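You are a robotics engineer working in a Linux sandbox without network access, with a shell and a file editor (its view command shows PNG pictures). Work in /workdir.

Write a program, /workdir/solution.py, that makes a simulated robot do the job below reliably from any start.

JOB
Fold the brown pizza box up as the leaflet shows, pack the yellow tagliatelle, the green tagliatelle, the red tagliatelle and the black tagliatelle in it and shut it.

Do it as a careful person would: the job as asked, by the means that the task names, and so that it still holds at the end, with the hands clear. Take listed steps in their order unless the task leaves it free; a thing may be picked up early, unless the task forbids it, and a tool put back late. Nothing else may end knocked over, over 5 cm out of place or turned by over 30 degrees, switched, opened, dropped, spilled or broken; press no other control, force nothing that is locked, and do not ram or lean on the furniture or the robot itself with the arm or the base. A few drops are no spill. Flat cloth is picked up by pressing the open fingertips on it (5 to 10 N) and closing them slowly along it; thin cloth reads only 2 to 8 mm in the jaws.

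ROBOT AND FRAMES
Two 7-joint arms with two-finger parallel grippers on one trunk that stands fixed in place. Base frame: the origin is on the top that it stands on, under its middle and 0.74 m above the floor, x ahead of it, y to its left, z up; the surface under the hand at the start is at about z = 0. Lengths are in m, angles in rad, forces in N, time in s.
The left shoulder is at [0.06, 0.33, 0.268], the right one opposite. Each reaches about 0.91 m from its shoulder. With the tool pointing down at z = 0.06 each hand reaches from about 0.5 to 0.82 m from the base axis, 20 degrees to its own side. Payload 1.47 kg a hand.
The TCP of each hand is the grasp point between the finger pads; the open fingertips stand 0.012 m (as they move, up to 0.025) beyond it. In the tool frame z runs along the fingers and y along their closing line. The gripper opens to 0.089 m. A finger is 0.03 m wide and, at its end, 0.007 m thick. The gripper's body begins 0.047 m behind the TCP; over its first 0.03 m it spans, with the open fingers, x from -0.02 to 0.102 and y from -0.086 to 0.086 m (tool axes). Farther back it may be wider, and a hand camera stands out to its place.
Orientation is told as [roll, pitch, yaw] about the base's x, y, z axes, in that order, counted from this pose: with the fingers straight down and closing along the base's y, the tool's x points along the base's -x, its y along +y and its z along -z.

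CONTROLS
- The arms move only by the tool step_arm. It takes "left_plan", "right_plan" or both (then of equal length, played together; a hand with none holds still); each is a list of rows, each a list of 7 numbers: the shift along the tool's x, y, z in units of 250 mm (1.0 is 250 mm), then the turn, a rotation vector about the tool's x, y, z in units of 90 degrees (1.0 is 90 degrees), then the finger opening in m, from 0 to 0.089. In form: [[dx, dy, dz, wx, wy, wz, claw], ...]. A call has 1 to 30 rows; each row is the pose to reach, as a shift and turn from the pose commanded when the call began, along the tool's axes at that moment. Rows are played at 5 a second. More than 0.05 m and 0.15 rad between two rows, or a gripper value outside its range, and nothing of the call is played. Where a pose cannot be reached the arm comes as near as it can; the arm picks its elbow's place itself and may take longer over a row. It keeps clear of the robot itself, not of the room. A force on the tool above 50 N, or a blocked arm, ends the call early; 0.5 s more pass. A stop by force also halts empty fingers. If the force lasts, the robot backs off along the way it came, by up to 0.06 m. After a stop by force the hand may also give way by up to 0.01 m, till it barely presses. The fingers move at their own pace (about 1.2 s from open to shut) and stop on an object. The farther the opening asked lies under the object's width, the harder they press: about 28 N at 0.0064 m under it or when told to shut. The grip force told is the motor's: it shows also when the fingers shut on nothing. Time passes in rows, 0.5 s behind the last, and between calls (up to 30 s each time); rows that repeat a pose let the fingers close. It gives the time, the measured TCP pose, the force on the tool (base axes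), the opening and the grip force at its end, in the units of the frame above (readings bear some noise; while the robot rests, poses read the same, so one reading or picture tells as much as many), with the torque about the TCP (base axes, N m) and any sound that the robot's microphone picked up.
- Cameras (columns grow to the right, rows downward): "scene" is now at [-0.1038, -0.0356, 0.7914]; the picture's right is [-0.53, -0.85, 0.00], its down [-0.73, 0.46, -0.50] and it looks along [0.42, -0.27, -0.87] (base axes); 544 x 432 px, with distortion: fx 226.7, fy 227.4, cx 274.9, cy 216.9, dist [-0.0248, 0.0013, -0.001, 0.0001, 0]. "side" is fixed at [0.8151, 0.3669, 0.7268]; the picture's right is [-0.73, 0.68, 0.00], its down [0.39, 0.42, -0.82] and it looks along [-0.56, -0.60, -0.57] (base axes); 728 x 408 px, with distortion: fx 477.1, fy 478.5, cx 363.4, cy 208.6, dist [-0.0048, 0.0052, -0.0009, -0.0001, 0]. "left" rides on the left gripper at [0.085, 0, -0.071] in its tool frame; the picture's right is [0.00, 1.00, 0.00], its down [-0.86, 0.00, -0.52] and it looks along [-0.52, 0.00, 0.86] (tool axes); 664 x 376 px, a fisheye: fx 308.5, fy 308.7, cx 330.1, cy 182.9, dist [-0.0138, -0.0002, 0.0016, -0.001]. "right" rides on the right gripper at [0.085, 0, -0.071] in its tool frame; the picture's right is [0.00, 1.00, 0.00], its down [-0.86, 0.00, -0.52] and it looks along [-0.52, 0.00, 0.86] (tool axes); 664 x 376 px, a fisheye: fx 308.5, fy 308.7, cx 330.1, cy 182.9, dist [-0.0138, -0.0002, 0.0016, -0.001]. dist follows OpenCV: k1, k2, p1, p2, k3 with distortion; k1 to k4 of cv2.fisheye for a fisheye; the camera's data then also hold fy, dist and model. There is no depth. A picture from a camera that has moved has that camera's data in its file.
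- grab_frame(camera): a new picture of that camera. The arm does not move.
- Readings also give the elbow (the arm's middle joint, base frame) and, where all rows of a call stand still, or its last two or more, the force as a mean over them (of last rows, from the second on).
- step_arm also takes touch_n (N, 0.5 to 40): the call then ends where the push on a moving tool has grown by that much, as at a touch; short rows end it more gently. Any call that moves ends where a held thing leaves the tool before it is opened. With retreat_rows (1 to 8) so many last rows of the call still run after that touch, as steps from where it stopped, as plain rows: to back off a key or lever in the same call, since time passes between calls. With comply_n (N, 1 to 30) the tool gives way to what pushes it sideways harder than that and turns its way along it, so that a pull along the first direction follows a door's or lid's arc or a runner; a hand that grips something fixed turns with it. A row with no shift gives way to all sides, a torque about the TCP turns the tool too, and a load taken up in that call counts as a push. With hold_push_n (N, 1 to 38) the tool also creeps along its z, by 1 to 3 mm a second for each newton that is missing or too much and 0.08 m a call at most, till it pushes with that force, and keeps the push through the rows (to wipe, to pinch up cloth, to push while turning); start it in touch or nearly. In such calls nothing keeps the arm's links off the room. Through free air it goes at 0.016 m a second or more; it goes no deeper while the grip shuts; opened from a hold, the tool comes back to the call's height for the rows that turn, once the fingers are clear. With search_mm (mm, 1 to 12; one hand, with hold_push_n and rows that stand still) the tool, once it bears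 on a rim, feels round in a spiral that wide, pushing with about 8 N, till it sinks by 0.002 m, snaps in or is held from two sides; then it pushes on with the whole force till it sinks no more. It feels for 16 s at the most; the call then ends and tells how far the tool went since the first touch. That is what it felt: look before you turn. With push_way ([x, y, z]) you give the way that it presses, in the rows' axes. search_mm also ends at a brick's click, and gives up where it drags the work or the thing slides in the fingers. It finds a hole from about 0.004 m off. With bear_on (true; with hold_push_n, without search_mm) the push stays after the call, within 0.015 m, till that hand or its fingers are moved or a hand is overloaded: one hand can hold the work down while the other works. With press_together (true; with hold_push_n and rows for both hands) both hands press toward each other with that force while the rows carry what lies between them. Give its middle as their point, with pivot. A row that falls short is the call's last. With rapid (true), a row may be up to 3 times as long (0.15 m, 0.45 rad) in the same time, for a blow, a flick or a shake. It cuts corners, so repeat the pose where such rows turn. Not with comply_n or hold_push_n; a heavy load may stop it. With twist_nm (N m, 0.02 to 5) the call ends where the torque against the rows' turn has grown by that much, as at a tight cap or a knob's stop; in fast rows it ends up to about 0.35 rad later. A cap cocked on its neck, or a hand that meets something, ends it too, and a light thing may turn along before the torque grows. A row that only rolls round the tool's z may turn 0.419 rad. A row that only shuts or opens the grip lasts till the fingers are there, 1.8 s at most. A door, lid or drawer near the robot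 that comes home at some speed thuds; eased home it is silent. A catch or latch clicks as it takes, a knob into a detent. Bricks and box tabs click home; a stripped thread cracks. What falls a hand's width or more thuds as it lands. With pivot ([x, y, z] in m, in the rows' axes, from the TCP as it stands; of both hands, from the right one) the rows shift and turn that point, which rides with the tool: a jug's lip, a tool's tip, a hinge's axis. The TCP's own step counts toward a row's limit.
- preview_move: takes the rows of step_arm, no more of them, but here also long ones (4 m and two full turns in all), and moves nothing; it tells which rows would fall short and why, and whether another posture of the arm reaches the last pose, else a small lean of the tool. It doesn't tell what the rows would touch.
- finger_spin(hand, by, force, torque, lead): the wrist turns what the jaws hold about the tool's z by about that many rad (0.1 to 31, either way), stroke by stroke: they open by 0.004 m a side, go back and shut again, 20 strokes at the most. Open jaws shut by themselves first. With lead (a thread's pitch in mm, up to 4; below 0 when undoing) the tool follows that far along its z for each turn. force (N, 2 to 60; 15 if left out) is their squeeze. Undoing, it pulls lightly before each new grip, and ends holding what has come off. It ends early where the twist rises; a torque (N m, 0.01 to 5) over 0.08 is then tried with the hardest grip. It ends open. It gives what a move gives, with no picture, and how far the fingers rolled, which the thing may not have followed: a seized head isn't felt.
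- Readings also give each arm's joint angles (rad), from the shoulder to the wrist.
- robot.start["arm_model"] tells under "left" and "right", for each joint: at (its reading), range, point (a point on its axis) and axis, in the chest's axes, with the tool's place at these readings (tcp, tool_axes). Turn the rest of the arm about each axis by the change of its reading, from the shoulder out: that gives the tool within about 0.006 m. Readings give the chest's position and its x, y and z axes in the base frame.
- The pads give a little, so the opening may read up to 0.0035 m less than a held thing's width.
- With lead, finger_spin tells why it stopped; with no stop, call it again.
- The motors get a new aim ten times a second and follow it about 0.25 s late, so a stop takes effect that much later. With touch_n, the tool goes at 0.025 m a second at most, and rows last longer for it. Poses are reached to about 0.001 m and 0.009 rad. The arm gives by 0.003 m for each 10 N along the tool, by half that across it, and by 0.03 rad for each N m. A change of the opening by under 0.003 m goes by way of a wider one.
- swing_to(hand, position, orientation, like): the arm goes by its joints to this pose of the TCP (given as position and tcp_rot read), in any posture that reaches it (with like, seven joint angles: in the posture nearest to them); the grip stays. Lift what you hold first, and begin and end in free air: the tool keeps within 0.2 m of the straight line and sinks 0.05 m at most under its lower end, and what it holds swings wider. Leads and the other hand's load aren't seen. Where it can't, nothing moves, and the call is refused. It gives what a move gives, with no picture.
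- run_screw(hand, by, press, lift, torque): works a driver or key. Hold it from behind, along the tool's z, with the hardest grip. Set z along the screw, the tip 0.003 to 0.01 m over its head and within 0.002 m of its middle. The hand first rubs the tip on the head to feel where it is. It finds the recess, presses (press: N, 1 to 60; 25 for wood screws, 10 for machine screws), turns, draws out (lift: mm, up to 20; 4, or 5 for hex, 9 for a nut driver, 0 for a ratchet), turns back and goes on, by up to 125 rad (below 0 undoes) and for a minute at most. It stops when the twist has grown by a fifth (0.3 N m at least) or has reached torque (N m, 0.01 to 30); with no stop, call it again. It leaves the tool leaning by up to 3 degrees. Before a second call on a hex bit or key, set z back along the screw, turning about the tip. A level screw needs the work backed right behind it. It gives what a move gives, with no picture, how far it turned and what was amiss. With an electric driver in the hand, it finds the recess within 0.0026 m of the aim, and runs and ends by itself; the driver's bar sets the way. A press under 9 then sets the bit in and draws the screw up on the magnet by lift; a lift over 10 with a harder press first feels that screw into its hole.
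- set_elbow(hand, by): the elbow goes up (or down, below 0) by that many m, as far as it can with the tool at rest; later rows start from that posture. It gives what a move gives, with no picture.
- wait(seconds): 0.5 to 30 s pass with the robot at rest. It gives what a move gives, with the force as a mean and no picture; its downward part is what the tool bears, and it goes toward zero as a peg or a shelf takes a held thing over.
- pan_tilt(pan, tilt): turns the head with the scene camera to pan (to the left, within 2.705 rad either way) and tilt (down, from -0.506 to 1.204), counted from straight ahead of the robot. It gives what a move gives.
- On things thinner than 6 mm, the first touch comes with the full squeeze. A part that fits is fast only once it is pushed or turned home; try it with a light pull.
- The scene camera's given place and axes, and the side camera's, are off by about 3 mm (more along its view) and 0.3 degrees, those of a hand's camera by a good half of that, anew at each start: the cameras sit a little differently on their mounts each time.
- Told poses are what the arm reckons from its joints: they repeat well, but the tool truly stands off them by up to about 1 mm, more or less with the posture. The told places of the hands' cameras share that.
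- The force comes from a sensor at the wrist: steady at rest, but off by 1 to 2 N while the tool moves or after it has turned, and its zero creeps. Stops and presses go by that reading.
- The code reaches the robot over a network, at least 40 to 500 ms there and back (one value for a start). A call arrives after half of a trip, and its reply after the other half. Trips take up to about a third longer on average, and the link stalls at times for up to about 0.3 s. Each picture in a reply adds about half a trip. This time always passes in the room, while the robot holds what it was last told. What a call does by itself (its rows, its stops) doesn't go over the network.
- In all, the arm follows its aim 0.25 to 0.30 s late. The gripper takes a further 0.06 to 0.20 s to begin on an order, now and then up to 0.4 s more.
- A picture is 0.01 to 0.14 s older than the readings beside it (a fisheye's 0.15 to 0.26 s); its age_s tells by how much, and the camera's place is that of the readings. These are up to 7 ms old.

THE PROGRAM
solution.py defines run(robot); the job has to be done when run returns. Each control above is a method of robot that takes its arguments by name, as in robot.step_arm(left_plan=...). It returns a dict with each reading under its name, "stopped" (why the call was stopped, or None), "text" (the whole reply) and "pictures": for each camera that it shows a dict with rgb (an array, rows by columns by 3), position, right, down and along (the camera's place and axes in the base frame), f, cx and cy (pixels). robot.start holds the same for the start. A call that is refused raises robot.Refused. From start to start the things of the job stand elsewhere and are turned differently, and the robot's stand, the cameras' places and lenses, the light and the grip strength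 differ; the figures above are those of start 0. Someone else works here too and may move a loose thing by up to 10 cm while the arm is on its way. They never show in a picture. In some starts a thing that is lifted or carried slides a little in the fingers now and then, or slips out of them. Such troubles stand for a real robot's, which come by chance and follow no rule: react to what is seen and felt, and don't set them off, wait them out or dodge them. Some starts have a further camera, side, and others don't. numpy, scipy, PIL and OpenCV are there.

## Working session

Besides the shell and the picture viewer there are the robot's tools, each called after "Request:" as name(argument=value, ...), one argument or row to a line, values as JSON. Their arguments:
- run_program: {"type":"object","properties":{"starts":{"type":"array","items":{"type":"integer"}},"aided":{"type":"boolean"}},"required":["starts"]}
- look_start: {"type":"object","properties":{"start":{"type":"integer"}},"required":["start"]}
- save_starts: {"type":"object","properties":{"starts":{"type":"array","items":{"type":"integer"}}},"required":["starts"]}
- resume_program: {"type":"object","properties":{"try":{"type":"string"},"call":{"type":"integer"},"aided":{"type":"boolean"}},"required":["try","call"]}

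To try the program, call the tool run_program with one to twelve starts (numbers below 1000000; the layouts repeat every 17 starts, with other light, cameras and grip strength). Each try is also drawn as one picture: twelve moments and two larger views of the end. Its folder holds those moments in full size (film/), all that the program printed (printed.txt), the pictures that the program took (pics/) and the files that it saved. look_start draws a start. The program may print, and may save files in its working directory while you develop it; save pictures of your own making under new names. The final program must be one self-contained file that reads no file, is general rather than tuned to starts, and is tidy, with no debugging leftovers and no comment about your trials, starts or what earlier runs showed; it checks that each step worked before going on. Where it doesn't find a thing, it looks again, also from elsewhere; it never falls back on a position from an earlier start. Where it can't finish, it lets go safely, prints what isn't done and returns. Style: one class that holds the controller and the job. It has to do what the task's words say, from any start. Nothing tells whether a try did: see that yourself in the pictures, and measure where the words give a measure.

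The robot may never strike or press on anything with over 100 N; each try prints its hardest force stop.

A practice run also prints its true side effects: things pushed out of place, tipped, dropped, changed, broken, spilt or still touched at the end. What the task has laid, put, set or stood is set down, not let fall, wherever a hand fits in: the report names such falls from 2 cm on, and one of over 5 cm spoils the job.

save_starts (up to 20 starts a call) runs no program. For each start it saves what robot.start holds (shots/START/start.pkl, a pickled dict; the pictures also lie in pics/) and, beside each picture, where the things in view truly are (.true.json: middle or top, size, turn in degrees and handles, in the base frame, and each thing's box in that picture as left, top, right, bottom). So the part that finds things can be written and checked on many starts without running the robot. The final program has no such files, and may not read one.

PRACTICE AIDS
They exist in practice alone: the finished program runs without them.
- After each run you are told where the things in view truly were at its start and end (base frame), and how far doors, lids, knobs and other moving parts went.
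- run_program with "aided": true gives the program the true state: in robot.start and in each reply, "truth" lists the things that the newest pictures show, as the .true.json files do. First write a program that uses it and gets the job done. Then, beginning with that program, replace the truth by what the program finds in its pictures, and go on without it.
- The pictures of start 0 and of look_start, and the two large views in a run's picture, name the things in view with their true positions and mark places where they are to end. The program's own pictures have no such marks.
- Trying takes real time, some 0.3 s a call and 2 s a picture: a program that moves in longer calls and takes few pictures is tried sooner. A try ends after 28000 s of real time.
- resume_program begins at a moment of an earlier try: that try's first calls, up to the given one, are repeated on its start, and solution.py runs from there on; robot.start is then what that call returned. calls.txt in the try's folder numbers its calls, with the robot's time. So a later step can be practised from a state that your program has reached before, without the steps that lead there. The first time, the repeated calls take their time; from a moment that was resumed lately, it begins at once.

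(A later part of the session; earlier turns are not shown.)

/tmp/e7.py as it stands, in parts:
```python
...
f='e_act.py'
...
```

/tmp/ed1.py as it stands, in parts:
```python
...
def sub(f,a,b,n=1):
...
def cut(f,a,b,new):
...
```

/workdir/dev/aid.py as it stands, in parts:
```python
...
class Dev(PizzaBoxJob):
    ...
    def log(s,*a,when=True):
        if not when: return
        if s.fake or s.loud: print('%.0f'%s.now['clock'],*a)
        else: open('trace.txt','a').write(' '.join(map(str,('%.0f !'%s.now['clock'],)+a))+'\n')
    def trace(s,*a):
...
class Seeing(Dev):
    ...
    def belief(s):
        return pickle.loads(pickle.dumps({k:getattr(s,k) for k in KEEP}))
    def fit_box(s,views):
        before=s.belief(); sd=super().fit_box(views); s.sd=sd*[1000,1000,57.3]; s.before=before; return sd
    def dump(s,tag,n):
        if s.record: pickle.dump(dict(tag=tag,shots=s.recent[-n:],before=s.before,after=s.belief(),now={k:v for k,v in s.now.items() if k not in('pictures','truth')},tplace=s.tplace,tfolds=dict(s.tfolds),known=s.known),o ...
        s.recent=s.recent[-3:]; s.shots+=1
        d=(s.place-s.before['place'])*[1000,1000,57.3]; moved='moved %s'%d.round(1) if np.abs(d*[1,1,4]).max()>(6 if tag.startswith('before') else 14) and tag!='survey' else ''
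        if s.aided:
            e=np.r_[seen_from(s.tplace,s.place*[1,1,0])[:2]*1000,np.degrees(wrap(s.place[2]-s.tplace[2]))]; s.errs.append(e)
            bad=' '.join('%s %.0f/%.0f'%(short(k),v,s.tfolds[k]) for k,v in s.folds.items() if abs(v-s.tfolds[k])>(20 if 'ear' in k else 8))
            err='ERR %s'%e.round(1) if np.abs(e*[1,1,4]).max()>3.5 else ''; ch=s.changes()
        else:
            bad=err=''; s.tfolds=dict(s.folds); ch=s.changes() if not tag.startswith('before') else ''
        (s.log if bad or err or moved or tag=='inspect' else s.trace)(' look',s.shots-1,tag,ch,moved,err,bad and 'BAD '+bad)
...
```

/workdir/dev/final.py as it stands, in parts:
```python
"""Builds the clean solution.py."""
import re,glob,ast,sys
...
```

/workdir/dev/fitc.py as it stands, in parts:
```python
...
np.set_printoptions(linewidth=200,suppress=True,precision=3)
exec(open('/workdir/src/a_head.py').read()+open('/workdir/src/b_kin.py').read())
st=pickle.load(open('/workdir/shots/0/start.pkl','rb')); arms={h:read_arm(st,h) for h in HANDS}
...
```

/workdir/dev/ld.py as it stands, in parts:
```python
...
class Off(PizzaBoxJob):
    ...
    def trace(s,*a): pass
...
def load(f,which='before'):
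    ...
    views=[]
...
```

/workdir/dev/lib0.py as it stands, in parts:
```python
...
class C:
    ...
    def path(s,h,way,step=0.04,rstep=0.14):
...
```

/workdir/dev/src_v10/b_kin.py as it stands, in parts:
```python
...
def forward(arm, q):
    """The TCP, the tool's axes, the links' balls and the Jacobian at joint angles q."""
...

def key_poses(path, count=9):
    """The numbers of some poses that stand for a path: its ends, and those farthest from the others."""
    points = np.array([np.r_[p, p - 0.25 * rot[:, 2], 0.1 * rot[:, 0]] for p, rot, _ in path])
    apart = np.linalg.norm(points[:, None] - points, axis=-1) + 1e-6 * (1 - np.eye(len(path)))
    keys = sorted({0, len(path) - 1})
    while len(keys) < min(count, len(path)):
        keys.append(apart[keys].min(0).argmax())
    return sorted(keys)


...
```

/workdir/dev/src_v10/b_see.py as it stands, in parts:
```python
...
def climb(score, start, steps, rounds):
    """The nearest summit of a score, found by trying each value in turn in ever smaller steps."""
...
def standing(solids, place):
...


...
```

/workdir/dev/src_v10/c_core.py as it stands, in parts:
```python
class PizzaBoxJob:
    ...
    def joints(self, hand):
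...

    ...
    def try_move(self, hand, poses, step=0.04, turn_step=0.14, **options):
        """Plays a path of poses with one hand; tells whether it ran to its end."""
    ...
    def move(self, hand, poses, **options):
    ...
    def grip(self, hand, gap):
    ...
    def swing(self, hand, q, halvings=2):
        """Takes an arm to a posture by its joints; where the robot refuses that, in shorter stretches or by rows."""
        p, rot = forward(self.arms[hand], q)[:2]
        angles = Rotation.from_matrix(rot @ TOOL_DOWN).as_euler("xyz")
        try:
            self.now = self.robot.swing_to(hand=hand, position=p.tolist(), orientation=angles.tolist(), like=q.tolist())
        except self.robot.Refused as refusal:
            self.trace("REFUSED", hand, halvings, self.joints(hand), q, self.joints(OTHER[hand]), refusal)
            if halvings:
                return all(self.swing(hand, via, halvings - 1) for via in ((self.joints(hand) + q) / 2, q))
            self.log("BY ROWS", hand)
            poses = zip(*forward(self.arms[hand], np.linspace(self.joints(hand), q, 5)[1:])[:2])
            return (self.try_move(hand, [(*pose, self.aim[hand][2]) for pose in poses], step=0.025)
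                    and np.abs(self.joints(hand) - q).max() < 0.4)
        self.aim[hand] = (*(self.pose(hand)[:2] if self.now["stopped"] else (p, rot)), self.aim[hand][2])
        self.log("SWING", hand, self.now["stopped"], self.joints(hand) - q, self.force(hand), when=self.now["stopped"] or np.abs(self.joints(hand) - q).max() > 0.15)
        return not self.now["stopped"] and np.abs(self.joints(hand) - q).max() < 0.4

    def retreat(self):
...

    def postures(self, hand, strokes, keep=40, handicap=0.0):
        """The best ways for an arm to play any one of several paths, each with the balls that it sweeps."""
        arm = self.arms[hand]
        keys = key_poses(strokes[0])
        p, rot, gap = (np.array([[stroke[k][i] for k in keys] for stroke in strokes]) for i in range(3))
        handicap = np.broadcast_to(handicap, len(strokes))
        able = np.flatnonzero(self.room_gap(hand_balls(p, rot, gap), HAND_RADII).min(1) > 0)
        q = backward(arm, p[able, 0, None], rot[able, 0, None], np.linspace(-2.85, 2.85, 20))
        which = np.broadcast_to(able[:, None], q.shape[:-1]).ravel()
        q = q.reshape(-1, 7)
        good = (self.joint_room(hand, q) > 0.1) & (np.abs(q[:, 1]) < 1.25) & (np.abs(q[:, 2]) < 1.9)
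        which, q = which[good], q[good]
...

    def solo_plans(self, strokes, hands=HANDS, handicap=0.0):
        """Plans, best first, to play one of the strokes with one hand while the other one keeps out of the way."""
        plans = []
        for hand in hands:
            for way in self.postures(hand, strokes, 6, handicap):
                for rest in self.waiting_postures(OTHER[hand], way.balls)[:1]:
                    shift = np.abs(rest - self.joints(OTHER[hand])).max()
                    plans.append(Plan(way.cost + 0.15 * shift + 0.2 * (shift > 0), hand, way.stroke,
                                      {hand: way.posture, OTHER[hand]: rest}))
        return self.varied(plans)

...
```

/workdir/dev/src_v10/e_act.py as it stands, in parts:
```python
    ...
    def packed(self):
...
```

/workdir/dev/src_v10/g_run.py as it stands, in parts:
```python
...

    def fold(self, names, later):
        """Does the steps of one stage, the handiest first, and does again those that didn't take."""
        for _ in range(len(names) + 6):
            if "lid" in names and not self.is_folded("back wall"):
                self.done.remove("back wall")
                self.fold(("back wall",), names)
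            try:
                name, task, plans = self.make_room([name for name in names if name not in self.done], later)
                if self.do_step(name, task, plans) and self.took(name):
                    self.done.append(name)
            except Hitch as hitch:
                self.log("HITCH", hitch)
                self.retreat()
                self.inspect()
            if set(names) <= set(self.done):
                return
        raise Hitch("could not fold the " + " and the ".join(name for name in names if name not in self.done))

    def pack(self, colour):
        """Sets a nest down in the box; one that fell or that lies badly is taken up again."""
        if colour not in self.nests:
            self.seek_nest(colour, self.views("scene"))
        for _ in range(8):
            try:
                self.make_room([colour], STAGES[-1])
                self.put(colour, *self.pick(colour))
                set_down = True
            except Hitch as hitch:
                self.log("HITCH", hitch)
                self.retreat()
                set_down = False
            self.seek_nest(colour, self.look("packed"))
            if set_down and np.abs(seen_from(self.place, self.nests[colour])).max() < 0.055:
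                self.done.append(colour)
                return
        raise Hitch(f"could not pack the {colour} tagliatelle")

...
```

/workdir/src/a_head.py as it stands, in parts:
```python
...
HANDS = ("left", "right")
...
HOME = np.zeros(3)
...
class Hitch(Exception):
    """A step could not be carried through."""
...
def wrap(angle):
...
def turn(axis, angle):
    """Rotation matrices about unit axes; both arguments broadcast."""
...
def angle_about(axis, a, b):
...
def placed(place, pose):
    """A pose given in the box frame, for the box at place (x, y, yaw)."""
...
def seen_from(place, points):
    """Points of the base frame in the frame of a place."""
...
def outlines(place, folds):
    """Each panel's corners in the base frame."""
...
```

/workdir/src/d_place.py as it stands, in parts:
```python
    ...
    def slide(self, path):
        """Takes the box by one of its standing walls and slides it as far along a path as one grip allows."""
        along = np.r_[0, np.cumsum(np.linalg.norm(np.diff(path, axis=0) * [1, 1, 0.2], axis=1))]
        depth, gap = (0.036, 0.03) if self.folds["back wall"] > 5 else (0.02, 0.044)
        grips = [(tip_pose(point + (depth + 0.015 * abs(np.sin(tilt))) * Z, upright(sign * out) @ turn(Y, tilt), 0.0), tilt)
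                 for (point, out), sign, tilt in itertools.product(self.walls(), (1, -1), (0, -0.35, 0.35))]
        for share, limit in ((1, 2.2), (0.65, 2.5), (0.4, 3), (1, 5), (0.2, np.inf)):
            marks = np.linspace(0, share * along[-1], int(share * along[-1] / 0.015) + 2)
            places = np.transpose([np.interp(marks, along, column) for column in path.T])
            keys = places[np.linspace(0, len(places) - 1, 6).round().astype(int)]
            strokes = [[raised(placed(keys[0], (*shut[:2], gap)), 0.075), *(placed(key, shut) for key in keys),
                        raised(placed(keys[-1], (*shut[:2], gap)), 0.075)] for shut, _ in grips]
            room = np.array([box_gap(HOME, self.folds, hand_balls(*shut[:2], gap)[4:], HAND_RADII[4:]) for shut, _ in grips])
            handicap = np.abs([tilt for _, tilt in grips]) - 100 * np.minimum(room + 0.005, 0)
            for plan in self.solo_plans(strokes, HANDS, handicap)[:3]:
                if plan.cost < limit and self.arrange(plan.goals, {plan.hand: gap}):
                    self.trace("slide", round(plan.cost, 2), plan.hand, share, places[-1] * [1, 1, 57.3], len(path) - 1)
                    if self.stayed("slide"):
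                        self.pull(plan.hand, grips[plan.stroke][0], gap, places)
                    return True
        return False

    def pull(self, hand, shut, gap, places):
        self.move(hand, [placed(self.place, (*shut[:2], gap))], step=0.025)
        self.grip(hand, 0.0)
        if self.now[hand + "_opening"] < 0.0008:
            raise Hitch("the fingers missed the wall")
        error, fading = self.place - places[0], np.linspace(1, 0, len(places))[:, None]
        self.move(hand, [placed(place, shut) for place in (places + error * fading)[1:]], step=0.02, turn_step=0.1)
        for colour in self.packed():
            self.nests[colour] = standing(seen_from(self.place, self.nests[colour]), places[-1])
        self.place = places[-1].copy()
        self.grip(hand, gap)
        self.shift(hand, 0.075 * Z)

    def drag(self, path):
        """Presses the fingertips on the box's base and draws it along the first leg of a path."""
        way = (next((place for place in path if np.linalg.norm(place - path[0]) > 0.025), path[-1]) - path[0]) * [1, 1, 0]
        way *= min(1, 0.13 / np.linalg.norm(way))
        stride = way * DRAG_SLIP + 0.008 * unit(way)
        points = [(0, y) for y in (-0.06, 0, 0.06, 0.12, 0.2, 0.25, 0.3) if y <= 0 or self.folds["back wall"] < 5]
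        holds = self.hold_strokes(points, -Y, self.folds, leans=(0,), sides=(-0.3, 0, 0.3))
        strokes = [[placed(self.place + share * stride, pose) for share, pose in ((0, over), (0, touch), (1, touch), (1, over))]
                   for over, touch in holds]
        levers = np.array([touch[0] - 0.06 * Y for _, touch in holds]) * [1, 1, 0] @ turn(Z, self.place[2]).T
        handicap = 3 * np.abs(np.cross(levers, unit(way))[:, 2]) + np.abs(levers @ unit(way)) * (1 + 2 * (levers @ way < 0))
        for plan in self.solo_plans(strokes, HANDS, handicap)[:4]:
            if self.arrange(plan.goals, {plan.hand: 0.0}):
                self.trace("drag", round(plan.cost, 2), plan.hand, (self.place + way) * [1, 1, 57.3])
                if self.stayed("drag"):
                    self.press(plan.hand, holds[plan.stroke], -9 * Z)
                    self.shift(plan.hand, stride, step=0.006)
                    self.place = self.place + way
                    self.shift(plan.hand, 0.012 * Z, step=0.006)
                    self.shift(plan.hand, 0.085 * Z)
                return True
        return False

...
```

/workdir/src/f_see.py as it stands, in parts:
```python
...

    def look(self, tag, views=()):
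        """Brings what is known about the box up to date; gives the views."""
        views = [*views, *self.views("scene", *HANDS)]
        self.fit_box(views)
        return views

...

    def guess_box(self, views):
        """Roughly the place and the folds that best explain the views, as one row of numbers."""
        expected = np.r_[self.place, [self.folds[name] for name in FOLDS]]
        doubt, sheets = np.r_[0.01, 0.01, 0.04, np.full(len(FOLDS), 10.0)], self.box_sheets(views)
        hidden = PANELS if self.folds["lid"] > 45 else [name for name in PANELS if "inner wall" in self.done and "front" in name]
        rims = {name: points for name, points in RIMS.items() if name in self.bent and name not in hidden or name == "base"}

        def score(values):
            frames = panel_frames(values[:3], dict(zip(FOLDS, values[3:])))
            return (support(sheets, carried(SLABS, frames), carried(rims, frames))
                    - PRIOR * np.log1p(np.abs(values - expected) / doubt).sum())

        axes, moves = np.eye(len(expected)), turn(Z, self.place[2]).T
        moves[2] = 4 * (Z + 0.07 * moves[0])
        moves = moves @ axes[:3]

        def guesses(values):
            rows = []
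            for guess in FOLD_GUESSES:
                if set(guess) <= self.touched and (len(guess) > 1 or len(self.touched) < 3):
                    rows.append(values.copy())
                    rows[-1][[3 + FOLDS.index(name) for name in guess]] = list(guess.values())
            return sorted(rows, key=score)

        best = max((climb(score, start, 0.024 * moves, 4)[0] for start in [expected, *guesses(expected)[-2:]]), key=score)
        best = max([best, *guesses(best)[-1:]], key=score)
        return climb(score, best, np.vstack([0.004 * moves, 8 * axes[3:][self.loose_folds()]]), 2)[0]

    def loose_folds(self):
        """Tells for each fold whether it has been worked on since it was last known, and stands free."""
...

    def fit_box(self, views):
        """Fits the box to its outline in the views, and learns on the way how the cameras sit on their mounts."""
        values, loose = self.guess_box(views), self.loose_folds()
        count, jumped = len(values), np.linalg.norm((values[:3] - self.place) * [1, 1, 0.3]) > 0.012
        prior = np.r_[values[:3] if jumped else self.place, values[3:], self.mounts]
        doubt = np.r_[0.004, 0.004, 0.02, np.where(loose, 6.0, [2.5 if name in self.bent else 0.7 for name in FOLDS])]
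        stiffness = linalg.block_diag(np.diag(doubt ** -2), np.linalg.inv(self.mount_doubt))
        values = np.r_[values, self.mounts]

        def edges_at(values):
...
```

```bash
cd /workdir; cp -r src dev/src_v11; cat > /tmp/e11.py <<'EOF'
exec(open('/tmp/ed1.py').read())
cut('d_place.py','    def pull(self','    def drag(self','''    def pull(self, hand, shut, gap, places):
        """Pinches a wall and takes the box through the places, or as far as the arm gets with it."""
        self.move(hand, [placed(self.place, (*shut[:2], gap))], step=0.025)
        self.grip(hand, 0.0)
        if self.now[hand + "_opening"] < 0.0008:
            raise Hitch("the fingers missed the wall")
        places = places + (self.place - places[0]) * np.linspace(1, 0, len(places))[:, None]
        for first in range(1, len(places), 5):
            if not self.try_move(hand, [placed(place, shut) for place in places[first:first + 5]], step=0.02, turn_step=0.1):
                break
        p, rot, _ = self.aim[hand]
        yaw = angle_about(Z, shut[1][:, 1], rot[:, 1])
        reached = np.array([*(p - turn(Z, yaw) @ shut[0])[:2], yaw])
        for colour in self.packed():
            self.nests[colour] = standing(seen_from(self.place, self.nests[colour]), reached)
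        self.place = reached
        self.grip(hand, gap)
        self.shift(hand, 0.075 * Z)

''')
sub('d_place.py','keys = places[np.linspace(0, len(places) - 1, 6).round().astype(int)]','keys = places[np.linspace(0, len(places) - 1, max(6, len(places) // 3)).round().astype(int)]')
sub('d_place.py','self.solo_plans(strokes, HANDS, handicap)[:3]:\n                if plan.cost < limit','self.solo_plans(strokes, HANDS, handicap, len(keys) + 2)[:3]:\n                if plan.cost < limit')
sub('c_core.py','def solo_plans(self, strokes, hands=HANDS, handicap=0.0):','def solo_plans(self, strokes, hands=HANDS, handicap=0.0, samples=9):')
sub('c_core.py','self.postures(hand, strokes, 6, handicap):','self.postures(hand, strokes, 6, handicap, samples):')
sub('c_core.py','def postures(self, hand, strokes, keep=40, handicap=0.0):','def postures(self, hand, strokes, keep=40, handicap=0.0, samples=9):')
sub('c_core.py','keys = key_poses(strokes[0])','keys = key_poses(strokes[0], samples)')
sub('b_kin.py','def key_poses(path, count=9):','def key_poses(path, count):')
sub('c_core.py','''            return (self.try_move(hand, [(*pose, self.aim[hand][2]) for pose in poses], step=0.025)
                    and np.abs(self.joints(hand) - q).max() < 0.4)''','''            return self.try_move(hand, [(*pose, self.aim[hand][2]) for pose in poses], step=0.025) and self.stands_at(hand, q)''')
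sub('c_core.py','''        return not self.now["stopped"] and np.abs(self.joints(hand) - q).max() < 0.4
''','''        return not self.now["stopped"] and self.stands_at(hand, q)

    def stands_at(self, hand, q):
        """Tells whether an arm is about in a posture. Joints that stand in line may share a turn differently."""
        links = forward(self.arms[hand], np.array([self.joints(hand), q]))[2]
        return np.abs(self.joints(hand) - q).max() < (0.8 if np.abs(links[0] - links[1]).max() < 0.025 else 0.4)
''')
# global search
sub('f_see.py','''    def look(self, tag, views=()):
        """Brings what is known about the box up to date; gives the views."""
        views = [*views, *self.views("scene", *HANDS)]
        self.fit_box(views)''','''    def look(self, tag, views=()):
        """Brings what is known about the box up to date; gives the views. With further views, it searches more widely."""
        turns = 8 if views and self.folds["lid"] < 45 else 1
        views = [*views, *self.views("scene", *HANDS)]
        self.fit_box(views, turns)''')
sub('f_see.py','def guess_box(self, views):\n        """Roughly the place and the folds that best explain the views, as one row of numbers."""',
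 'def guess_box(self, views, turns):\n        """Roughly the place and the folds that best explain the views, as one row of numbers; tries so many turns of it."""')
sub('f_see.py','''        best = max([best, *guesses(best)[-1:]], key=score)
''','''        middle = np.vstack(list(outlines(HOME, self.folds).values())).mean(0)
        for yaw in self.place[2] + 2 * np.pi * np.arange(1, turns) / turns:
            shift = (turn(Z, self.place[2]) - turn(Z, yaw)) @ middle
            rival, merit = climb(score, np.r_[self.place[:2] + shift[:2], yaw, expected[3:]], 0.048 * moves, 5)
            self.trace("rival", round(merit), round(score(best)), rival[:3])
            if merit > score(best) + 0.1 * abs(merit):
                best = rival
        best = max([best, *guesses(best)[-1:]], key=score)
''')
sub('f_see.py','def fit_box(self, views):','def fit_box(self, views, turns=1):')
sub('f_see.py','self.guess_box(views), self.loose_folds()','self.guess_box(views, turns), self.loose_folds()')
sub('g_run.py','''                    self.done.append(name)
''','''                    self.finish(name)
''')
sub('g_run.py','''                self.done.append(colour)
''','''                self.finish(colour)
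''')
sub('g_run.py','''    def fold(self, names, later):''','''    def finish(self, name):
        self.done.append(name)
        print(f"{self.now['clock']:.0f} s: {name} done.")

    def fold(self, names, later):''')
s=open('/workdir/dev/aid.py').read()
s=s.replace('def fit_box(s,views):\n        before=s.belief(); sd=super().fit_box(views)','def fit_box(s,views,turns=1):\n        before=s.belief(); sd=super().fit_box(views,turns)')
open('/workdir/dev/aid.py','w').write(s)
EOF
python /tmp/e11.py; grep -n "fit_box\|done.append" dev/aid.py dev/fake.py | head
cat > /tmp/t1.py <<'EOF'
exec(open('/workdir/dev/ld.py').read())
import time
from multiprocessing import Pool
def go(f):
    j,views,d=load(f,'before'); out=[]
    j.trace=lambda *a: out.append(a[1:3]) if a[0]=='rival' else None
    t=time.process_time(); j.fit_box(views,8 if j.folds['lid']<45 else 1); tp=d['tplace']
    e=np.r_[seen_from(tp,j.place*[1,1,0])[:2]*1000,np.degrees(wrap(j.place[2]-tp[2]))]
    return '%s %.1fs err %s best %s rivals %s'%(f[-28:],time.process_time()-t,e.round(),out[0][1] if out else '',[o[0] for o in out])
fs=[]
for tr in sorted(glob.glob('/workdir/runs/07[12]_*/trace.txt')):
    for l in open(tr):
        m=re.search(r'look (\d+) inspect',l)
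        if m and os.path.exists(f:=tr.replace('trace.txt','look%03d.pkl'%int(m[1]))): fs.append(f)
print(len(fs))
with Pool(4) as p:
    for r in p.imap(go,fs[-44:]): print(r,flush=True)
EOF
nproc; timeout 200 python /tmp/t1.py
```

```text
dev/aid.py:62:    def fit_box(s,views,turns=1):
dev/aid.py:63:        before=s.belief(); sd=super().fit_box(views,turns); s.sd=sd*[1000,1000,57.3]; s.before=before; return sd
2
24
uns/072_start120/look013.pkl 1.3s err [2. 1. 0.] best 267655 rivals [107255, 100493, 233035, 246972, 95614, 95728, 267538]
uns/072_start120/look026.pkl 1.2s err [ 2. -0.  0.] best 214894 rivals [214985, 173725, 173551, 173875, 173550, 53698, 62375]
uns/072_start121/look007.pkl 1.2s err [-2. -0. -0.] best 219897 rivals [219923, 192399, 192127, 192253, 192250, 23494, 219296]
uns/072_start121/look042.pkl 0.4s err [-6.  2.  0.] best  rivals []
uns/072_start123/look018.pkl 1.3s err [-1. -0. -0.] best 189269 rivals [190267, 189534, 149422, 149706, 149188, 149864, 190039]
uns/072_start123/look048.pkl 1.5s err [-1. -1. -0.] best 97721 rivals [97580, 97561, 45326, 190901, 220720, 202056, 207742]
uns/072_start123/look053.pkl 1.4s err [ 783.  548. -107.] best -523 rivals [-475, -492, -479, -119373, -114614, -787, -505]
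uns/072_start123/look054.pkl 0.3s err [247. 117. 172.] best  rivals []
uns/072_start123/look055.pkl 0.3s err [212.  73. 172.] best  rivals []
uns/072_start124/look001.pkl 1.0s err [1. 1. 0.] best 325132 rivals [325273, 92549, 302528, 301600, 302576, 119347, 324317]
uns/072_start124/look052.pkl 0.5s err [3. 2. 1.] best  rivals []
uns/072_start125/look008.pkl 1.6s err [-1. -0. -0.] best 269597 rivals [267934, 84063, 243438, 243334, 243585, 62928, 63667]
uns/072_start125/look013.pkl 1.4s err [-1.  0.  0.] best 252839 rivals [252571, 46379, 229391, 229511, 229604, 229617, 62676]
uns/072_start125/look041.pkl 1.7s err [-1. -1. -0.] best 3064 rivals [112613, -494, 80444, 112553, 7624, -567, 99363]
uns/072_start125/look064.pkl 1.3s err [-0.  4.  0.] best 216431 rivals [216536, 60890, 241707, 242334, 242799, 52902, 216206]
uns/072_start125/look066.pkl 1.3s err [1. 5. 0.] best 224277 rivals [224196, 61270, 253670, 254018, 253897, 59634, 224132]
uns/072_start125/look068.pkl 1.3s err [1. 5. 0.] best 223036 rivals [222563, 60397, 252508, 251780, 250705, 58094, 33861]
uns/072_start125/look070.pkl 1.4s err [2. 5. 0.] best 222000 rivals [221309, 60062, 250995, 252469, 252129, 57222, 221781]
uns/072_start125/look072.pkl 1.4s err [2. 5. 0.] best 220703 rivals [220237, 59924, 250768, 250635, 250119, 56636, 220695]
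uns/072_start133/look049.pkl 0.4s err [1. 1. 0.] best  rivals []
uns/072_start139/look032.pkl 1.3s err [-1.  3.  0.] best 192816 rivals [193199, 15647, 158314, 158870, 152693, 13306, 192208]
uns/072_start139/look053.pkl 0.4s err [-0.  2. -0.] best  rivals []
uns/072_start140/look010.pkl 1.3s err [-1. -0. -0.] best 174318 rivals [173788, -42072, 157788, 157878, 158079, 173135, 173126]
uns/072_start140/look059.pkl 0.4s err [ 1.  0. -0.] best  rivals []
```

```bash
cd /workdir; python - <<'EOF'
exec(open('/tmp/ed1.py').read())
sub('f_see.py','score(best) + 0.1 * abs(merit)','score(best) + 0.04 * abs(merit)')
EOF
dev/mk.sh dev/x0.py; cp solution.py /tmp/sol_dev.py; mkdir -p /tmp/dry
for n in 4 6; do SOL=/tmp/sol_dev.py OMP_NUM_THREADS=1 timeout 170 python -u dev/fake.py $n v > /tmp/dry/$n.txt 2>&1 & done
python dev/final.py /tmp/clean.py; python -m pyflakes /tmp/clean.py 2>&1 | head; grep -n "trace\|peek\|self.log" /tmp/clean.py | head; awk 'length>135' /tmp/clean.py | wc -l
wait; grep -v candidate /tmp/dry/4.txt | cut -c1-150 | tail -32; echo; grep -v candidate /tmp/dry/6.txt | grep -i "slide\|done\|Error\|finished\|shut\|HITCH" | cut -c1-150 | tail -30
```

```text
2052 lines
python3.13: No module named pyflakes
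4
381    here yellow 0.46
391    pick yellow 1.2 left 0.3
395    grasp 0.054 10 [ 0  0 25]
407    put 0.47 over -2.0 [ 0  0 25] 0.054
409 s: yellow done.
409    here green 0.41
418    pick green 0.92 right 0
421    grasp 0.054 10 [ 0  0 25]
439    put 0.71 over -2.0 [ 0  0 25] 0.054
441 s: green done.
441    here red 0.72
449    pick red 0.89 right -0.3
453    grasp 0.054 10 [ 0  0 25]
463    put 0.43 over -2.0 [ 0  0 25] 0.054
465 s: red done.
465    here black 0.62
472    pick black 1.2 right 0.3
476    grasp 0.054 10 [ 0  0 25]
489    put 0.82 over -2.0 [ 0  0 25] 0.054
491 s: black done.
491    here None inf
496    slide 0.83 right 0.4 [-0.17   0.054 86.826] 13
508    here None inf
512    slide 0.85 right 1 [ -0.23    0.07  186.833] 10
525    here lid 2.5
538    STEP lid 2.5 right 30 [ 0.    -0.091  0.085]
579 NO ROUTE
581    lookout [-0.249  0.229  0.   ] left 11 0.89
584    lookout [-0.206 -0.129  0.   ] right 0 0.69
584 s: lid done.
The box is folded, packed and shut.
real 137 sim 584

25 s: right side done.
28    slide 0.64 left 1 [ 0.23   0.11  -0.691] 3
57 s: left side done.
75 s: right back ear done.
98 s: right front ear done.
104    slide 0.73 right 1 [ 0.25   0.13  19.311] 9
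131 s: left front ear done.
133    slide 0.49 left 1 [ 0.27   0.09  19.311] 3
160 s: left back ear done.
200 s: inner wall done.
206    slide 0.41 right 1 [ 0.23   0.19  -0.691] 7
240 s: lid flap done.
262 s: right lid wing done.
266    slide 0.21 right 1 [  0.23    0.19  -10.691] 1
295 s: left lid wing done.
322 s: back wall done.
340 s: yellow done.
362 s: green done.
377 s: red done.
393 s: black done.
441 s: lid done.
The box is folded, packed and shut.
```

```bash
cd /workdir; cp -r src dev/src_v12; python dev/final.py; cp solution.py dev/clean_v12.py; tail -60 solution.py
```

```text
2052 lines
        self.touched = set()
        return True

    def finish(self, name):
        self.done.append(name)
        print(f"{self.now['clock']:.0f} s: {name} done.")

    def fold(self, names, later):
        """Does the steps of one stage, the handiest first, and does again those that didn't take."""
        for _ in range(len(names) + 6):
            if "lid" in names and not self.is_folded("back wall"):
                self.done.remove("back wall")
                self.fold(("back wall",), names)
            try:
                name, task, plans = self.make_room([name for name in names if name not in self.done], later)
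                if self.do_step(name, task, plans) and self.took(name):
                    self.finish(name)
            except Hitch as hitch:
                print(f"Looking again, as {hitch}.")
                self.retreat()
                self.inspect()
            if set(names) <= set(self.done):
                return
        raise Hitch("could not fold the " + " and the ".join(name for name in names if name not in self.done))

    def pack(self, colour):
        """Sets a nest down in the box; one that fell or that lies badly is taken up again."""
        if colour not in self.nests:
            self.seek_nest(colour, self.views("scene"))
        for _ in range(8):
            try:
                self.make_room([colour], STAGES[-1])
                self.put(colour, *self.pick(colour))
                set_down = True
            except Hitch as hitch:
                print(f"Looking again, as {hitch}.")
                self.retreat()
                set_down = False
            self.seek_nest(colour, self.look())
            if set_down and np.abs(seen_from(self.place, self.nests[colour])).max() < 0.055:
                self.finish(colour)
                return
        raise Hitch(f"could not pack the {colour} tagliatelle")

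    def run(self):
        try:
            self.survey()
            for names, later in zip(STAGES[:-1], STAGES[1:]):
                self.fold(names, later)
            for colour in NEST_SPOTS:
                self.pack(colour)
            self.fold(STAGES[-1], ())
            print("The box is folded, packed and shut.")
        except Hitch as hitch:
            self.retreat()
            print(f"Not finished: {hitch}.")


def run(robot):
    PizzaBoxJob(robot).run()
```

Request:
run_program(
  starts=[205,206,207,208,209,210,211,216,217,218,219,220],
)

```text
start 205: the program ran to its end; ended at 961 s after 639 calls; force stops 0; side effects: none; picture: runs/073_start205/film.png
truly, at the start (base frame, m): brown pizza box middle [0.142, -0.149, 0.002], turned 6.0 degrees; yellow tagliatelle middle [0.469, -0.36, 0.014], turned 102.0 degrees; brown pizza box inside top [0.142, -0.147, 0.003], turned 6.0 degrees; green tagliatelle middle [0.559, -0.579, 0.014], turned 37.0 degrees; red tagliatelle middle [0.181, -0.47, 0.026], turned 176.0 degrees; black tagliatelle middle [0.19, -0.557, 0.026], turned -144.0 degrees; leaflet middle [0.447, -0.06, 0.133], turned -80.0 degrees; pasta board middle [0.136, -0.519, 0.006], turned -84.0 degrees; brown pizza box right back ear middle [0.247, -0.015, 0.002], turned to 0.0 degrees (shut 90.0, open 0.0); brown pizza box right side middle [0.26, -0.137, 0.002], turned to 0.0 degrees (shut 90.0, open 0.0); brown pizza box right lid wing middle [0.225, 0.105, 0.002], turned to 0.0 degrees (shut 90.0, open 0.0); brown pizza box right front ear middle [0.272, -0.259, 0.002], turned to -0.0 degrees (shut 90.0, open 0.0); crumb tray middle [0.37, -0.62, 0.01], turned -3.0 degrees; brown pizza box back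 wall middle [0.13, -0.027, 0.002], turned to -0.0 degrees (shut 90.0, open 0.0)
truly, at the end (base frame, m): brown pizza box middle [0.285, -0.311, 0.002], turned 14.0 degrees; yellow tagliatelle middle [0.315, -0.264, 0.017], turned -113.0 degrees; brown pizza box inside top [0.285, -0.309, 0.003], turned 14.0 degrees; green tagliatelle middle [0.239, -0.284, 0.017], turned 97.0 degrees; black tagliatelle middle [0.258, -0.358, 0.017], turned -82.0 degrees; brown pizza box wall top middle [0.308, -0.401, 0.054], turned to 91.3 degrees (shut 90.0, open 0.0); brown pizza box right front ear middle [0.368, -0.386, 0.028], turned to 89.6 degrees (shut 90.0, open 0.0); brown pizza box front wall middle [0.308, -0.405, 0.028], turned to 89.5 degrees (shut 90.0, open 0.0); brown pizza box inner wall middle [0.307, -0.398, 0.028], turned to 87.9 degrees (shut 90.0, open 0.0); brown pizza box lid flap middle [0.306, -0.393, 0.028], turned to 86.2 degrees (shut 90.0, open 0.0); brown pizza box back wall middle [0.262, -0.216, 0.028], turned to 87.8 degrees (shut 90.0, open 0.0); brown pizza box left front ear middle [0.247, -0.416, 0.028], turned to 89.6 degrees (shut 90.0, open 0.0); brown pizza box lid middle [0.284, -0.304, 0.052], turned to 93.6 degrees (shut 90.0, open 0.0); brown pizza box right back ear middle [0.324, -0.205, 0.028], turned to 89.5 degrees (shut 90.0, open 0.0); brown pizza box right lid wing middle [0.369, -0.286, 0.031], turned to 89.7 degrees (shut 90.0, open 0.0); brown pizza box right side middle [0.374, -0.289, 0.028], turned to 89.6 degrees (shut 90.0, open 0.0)
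truly, parts that move: brown pizza box right back ear turns from 90 (shut) to 0 (open) degrees: 0 at the start, -28.3 to 159.2 on the way, 89.5 at the end; brown pizza box right side turns from 90 (shut) to 0 (open) degrees: 0 at the start, 0 to 148.3 on the way, 89.6 at the end; brown pizza box right lid wing turns from 90 (shut) to 0 (open) degrees: 0 at the start, 0 to 156.2 on the way, 89.7 at the end; brown pizza box right front ear turns from 90 (shut) to 0 (open) degrees: -0 at the start, -27.8 to 158.6 on the way, 89.6 at the end; brown pizza box back wall turns from 90 (shut) to 0 (open) degrees: -0 at the start, -1.2 to 90.6 on the way, 87.8 at the end; brown pizza box inner wall turns from 90 (shut) to 0 (open) degrees: -0 at the start, -0 to 110 on the way, 87.9 at the end; brown pizza box wall top turns from 90 (shut) to 0 (open) degrees: -0 at the start, -0 to 96.9 on the way, 91.3 at the end; brown pizza box front wall turns from 90 (shut) to 0 (open) degrees: -0 at the start, -0.1 to 90.5 on the way, 89.5 at the end
96 s: right side done.
181 s: left side done.
273 s: left back ear done.
316 s: right back ear done.
433 s: right front ear done.
474 s: left front ear done.
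581 s: inner wall done.
628 s: lid flap done.
674 s: left lid wing done.
746 s: right lid wing done.
803 s: back wall done.
830 s: yellow done.
853 s: green done.
Looking again, as it is not where it was.
878 s: red done.
900 s: black done.
960 s: lid done.
The box is folded, packed and shut.

start 206: the program ran to its end; ended at 680 s after 470 calls; force stops 0; side effects: none; picture: runs/073_start206/film.png
truly, at the start (base frame, m): brown pizza box middle [0.11, -0.165, 0.002], turned 2.0 degrees; yellow tagliatelle middle [0.391, -0.491, 0.014], turned 91.0 degrees; brown pizza box inside top [0.11, -0.163, 0.003], turned 2.0 degrees; green tagliatelle middle [0.557, -0.528, 0.014], turned 1.0 degrees; red tagliatelle middle [0.14, -0.466, 0.026], turned 175.0 degrees; black tagliatelle middle [0.147, -0.554, 0.026], turned -145.0 degrees; leaflet middle [0.51, -0.165, 0.133], turned -94.0 degrees; brown pizza box right back ear middle [0.224, -0.038, 0.002], turned to 0.0 degrees (shut 90.0, open 0.0); brown pizza box right side middle [0.228, -0.161, 0.002], turned to 0.0 degrees (shut 90.0, open 0.0); pasta board middle [0.093, -0.514, 0.006], turned -85.0 degrees; brown pizza box right lid wing middle [0.21, 0.083, 0.002], turned to 0.0 degrees (shut 90.0, open 0.0); brown pizza box right front ear middle [0.232, -0.283, 0.002], turned to -0.0 degrees (shut 90.0, open 0.0); crumb tray middle [0.37, -0.62, 0.01], turned -3.0 degrees; brown pizza box back wall middle [0.106, -0.041, 0.002], turned to -0.0 degrees (shut 90.0, open 0.0)
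truly, at the end (base frame, m): brown pizza box middle [0.297, 0.068, 0.002], turned -42.0 degrees; yellow tagliatelle middle [0.348, 0.071, 0.017], turned -180.0 degrees; brown pizza box inside top [0.298, 0.07, 0.003], turned -42.0 degrees; green tagliatelle middle [0.291, 0.123, 0.017], turned 31.0 degrees; red tagliatelle middle [0.3, 0.015, 0.017], turned -38.0 degrees; brown pizza box wall top middle [0.235, -0.001, 0.055], turned to 76.8 degrees (shut 90.0, open 0.0); brown pizza box inner wall middle [0.237, 0.002, 0.03], turned to 102.2 degrees (shut 90.0, open 0.0); brown pizza box front wall middle [0.232, -0.004, 0.028], turned to 89.6 degrees (shut 90.0, open 0.0); brown pizza box lid flap middle [0.24, 0.005, 0.028], turned to 86.1 degrees (shut 90.0, open 0.0); brown pizza box right front ear middle [0.281, -0.043, 0.028], turned to 89.6 degrees (shut 90.0, open 0.0); brown pizza box back wall middle [0.362, 0.141, 0.028], turned to 87.7 degrees (shut 90.0, open 0.0); brown pizza box left front ear middle [0.188, 0.04, 0.028], turned to 89.6 degrees (shut 90.0, open 0.0); brown pizza box lid middle [0.302, 0.074, 0.052], turned to 93.7 degrees (shut 90.0, open 0.0); brown pizza box right back ear middle [0.405, 0.097, 0.028], turned to 89.5 degrees (shut 90.0, open 0.0); brown pizza box right lid wing middle [0.365, 0.014, 0.031], turned to 89.5 degrees (shut 90.0, open 0.0); brown pizza box right side middle [0.365, 0.008, 0.028], turned to 90.0 degrees (shut 90.0, open 0.0)
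truly, parts that move: brown pizza box right back ear turns from 90 (shut) to 0 (open) degrees: 0 at the start, -24.3 to 156.1 on the way, 89.5 at the end; brown pizza box right side turns from 90 (shut) to 0 (open) degrees: 0 at the start, 0 to 146.6 on the way, 90 at the end; brown pizza box right lid wing turns from 90 (shut) to 0 (open) degrees: 0 at the start, 0 to 151.7 on the way, 89.5 at the end; brown pizza box right front ear turns from 90 (shut) to 0 (open) degrees: -0 at the start, -24 to 157.2 on the way, 89.6 at the end; brown pizza box back wall turns from 90 (shut) to 0 (open) degrees: -0 at the start, -0.2 to 90.5 on the way, 87.7 at the end; brown pizza box front wall turns from 90 (shut) to 0 (open) degrees: -0 at the start, -0.2 to 90.6 on the way, 89.6 at the end; brown pizza box inner wall turns from 90 (shut) to 0 (open) degrees: -0 at the start, -0 to 130.4 on the way, 102.2 at the end; brown pizza box wall top turns from 90 (shut) to 0 (open) degrees: -0 at the start, -0.5 to 80.4 on the way, 76.8 at the end
57 s: right side done.
123 s: left side done.
146 s: right back ear done.
170 s: left front ear done.
204 s: right front ear done.
258 s: left back ear done.
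334 s: inner wall done.
375 s: right lid wing done.
434 s: lid flap done.
472 s: left lid wing done.
508 s: back wall done.
538 s: yellow done.
568 s: green done.
594 s: red done.
620 s: black done.
680 s: lid done.
The box is folded, packed and shut.

start 207: the program ran to its end; ended at 1039 s after 663 calls; force stops 1, the hardest at 50 N; side effects: none; picture: runs/073_start207/film.png
truly, at the start (base frame, m): brown pizza box middle [0.144, -0.146, 0.002], turned 56.0 degrees; yellow tagliatelle middle [0.549, -0.116, 0.014], turned 118.0 degrees; brown pizza box inside top [0.143, -0.145, 0.003], turned 56.0 degrees; green tagliatelle middle [0.713, -0.255, 0.014], turned 66.0 degrees; red tagliatelle middle [0.337, -0.374, 0.026], turned -170.0 degrees; black tagliatelle middle [0.366, -0.457, 0.026], turned -130.0 degrees; leaflet middle [0.289, 0.082, 0.133], turned -42.0 degrees; brown pizza box right front ear middle [0.312, -0.118, 0.002], turned to -0.0 degrees (shut 90.0, open 0.0); brown pizza box right side middle [0.211, -0.049, 0.002], turned to 0.0 degrees (shut 90.0, open 0.0); brown pizza box front wall middle [0.246, -0.216, 0.002], turned to -0.0 degrees (shut 90.0, open 0.0); brown pizza box wall top middle [0.271, -0.233, 0.002], turned to -0.0 degrees (shut 90.0, open 0.0); brown pizza box inner wall middle [0.295, -0.249, 0.002], turned to -0.0 degrees (shut 90.0, open 0.0); pasta board middle [0.304, -0.432, 0.006], turned -70.0 degrees; brown pizza box right back ear middle [0.11, 0.02, 0.002], turned to 0.0 degrees (shut 90.0, open 0.0); crumb tray middle [0.559, -0.318, 0.01], turned 42.0 degrees; brown pizza box back wall middle [0.043, -0.077, 0.002], turned to -0.0 degrees (shut 90.0, open 0.0)
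truly, at the end (base frame, m): brown pizza box middle [-0.241, 0.066, 0.002], turned -167.0 degrees; yellow tagliatelle middle [-0.273, 0.019, 0.017], turned 104.0 degrees; brown pizza box inside top [-0.241, 0.065, 0.003], turned -167.0 degrees; green tagliatelle middle [-0.196, 0.037, 0.017], turned 25.0 degrees; red tagliatelle middle [-0.291, 0.097, 0.017], turned -170.0 degrees; black tagliatelle middle [-0.215, 0.115, 0.017], turned -85.0 degrees; brown pizza box wall top middle [-0.263, 0.157, 0.055], turned to 80.9 degrees (shut 90.0, open 0.0); brown pizza box front wall middle [-0.263, 0.161, 0.028], turned to 89.5 degrees (shut 90.0, open 0.0); brown pizza box inner wall middle [-0.262, 0.154, 0.029], turned to 98.2 degrees (shut 90.0, open 0.0); brown pizza box left front ear middle [-0.202, 0.172, 0.028], turned to 89.6 degrees (shut 90.0, open 0.0); brown pizza box lid flap middle [-0.261, 0.149, 0.028], turned to 86.4 degrees (shut 90.0, open 0.0); brown pizza box right front ear middle [-0.323, 0.143, 0.028], turned to 89.6 degrees (shut 90.0, open 0.0); brown pizza box lid middle [-0.24, 0.06, 0.052], turned to 93.4 degrees (shut 90.0, open 0.0); brown pizza box back wall middle [-0.219, -0.029, 0.028], turned to 88.0 degrees (shut 90.0, open 0.0); brown pizza box left lid wing middle [-0.155, 0.083, 0.031], turned to 89.5 degrees (shut 90.0, open 0.0); brown pizza box right back ear middle [-0.28, -0.039, 0.028], turned to 89.5 degrees (shut 90.0, open 0.0)
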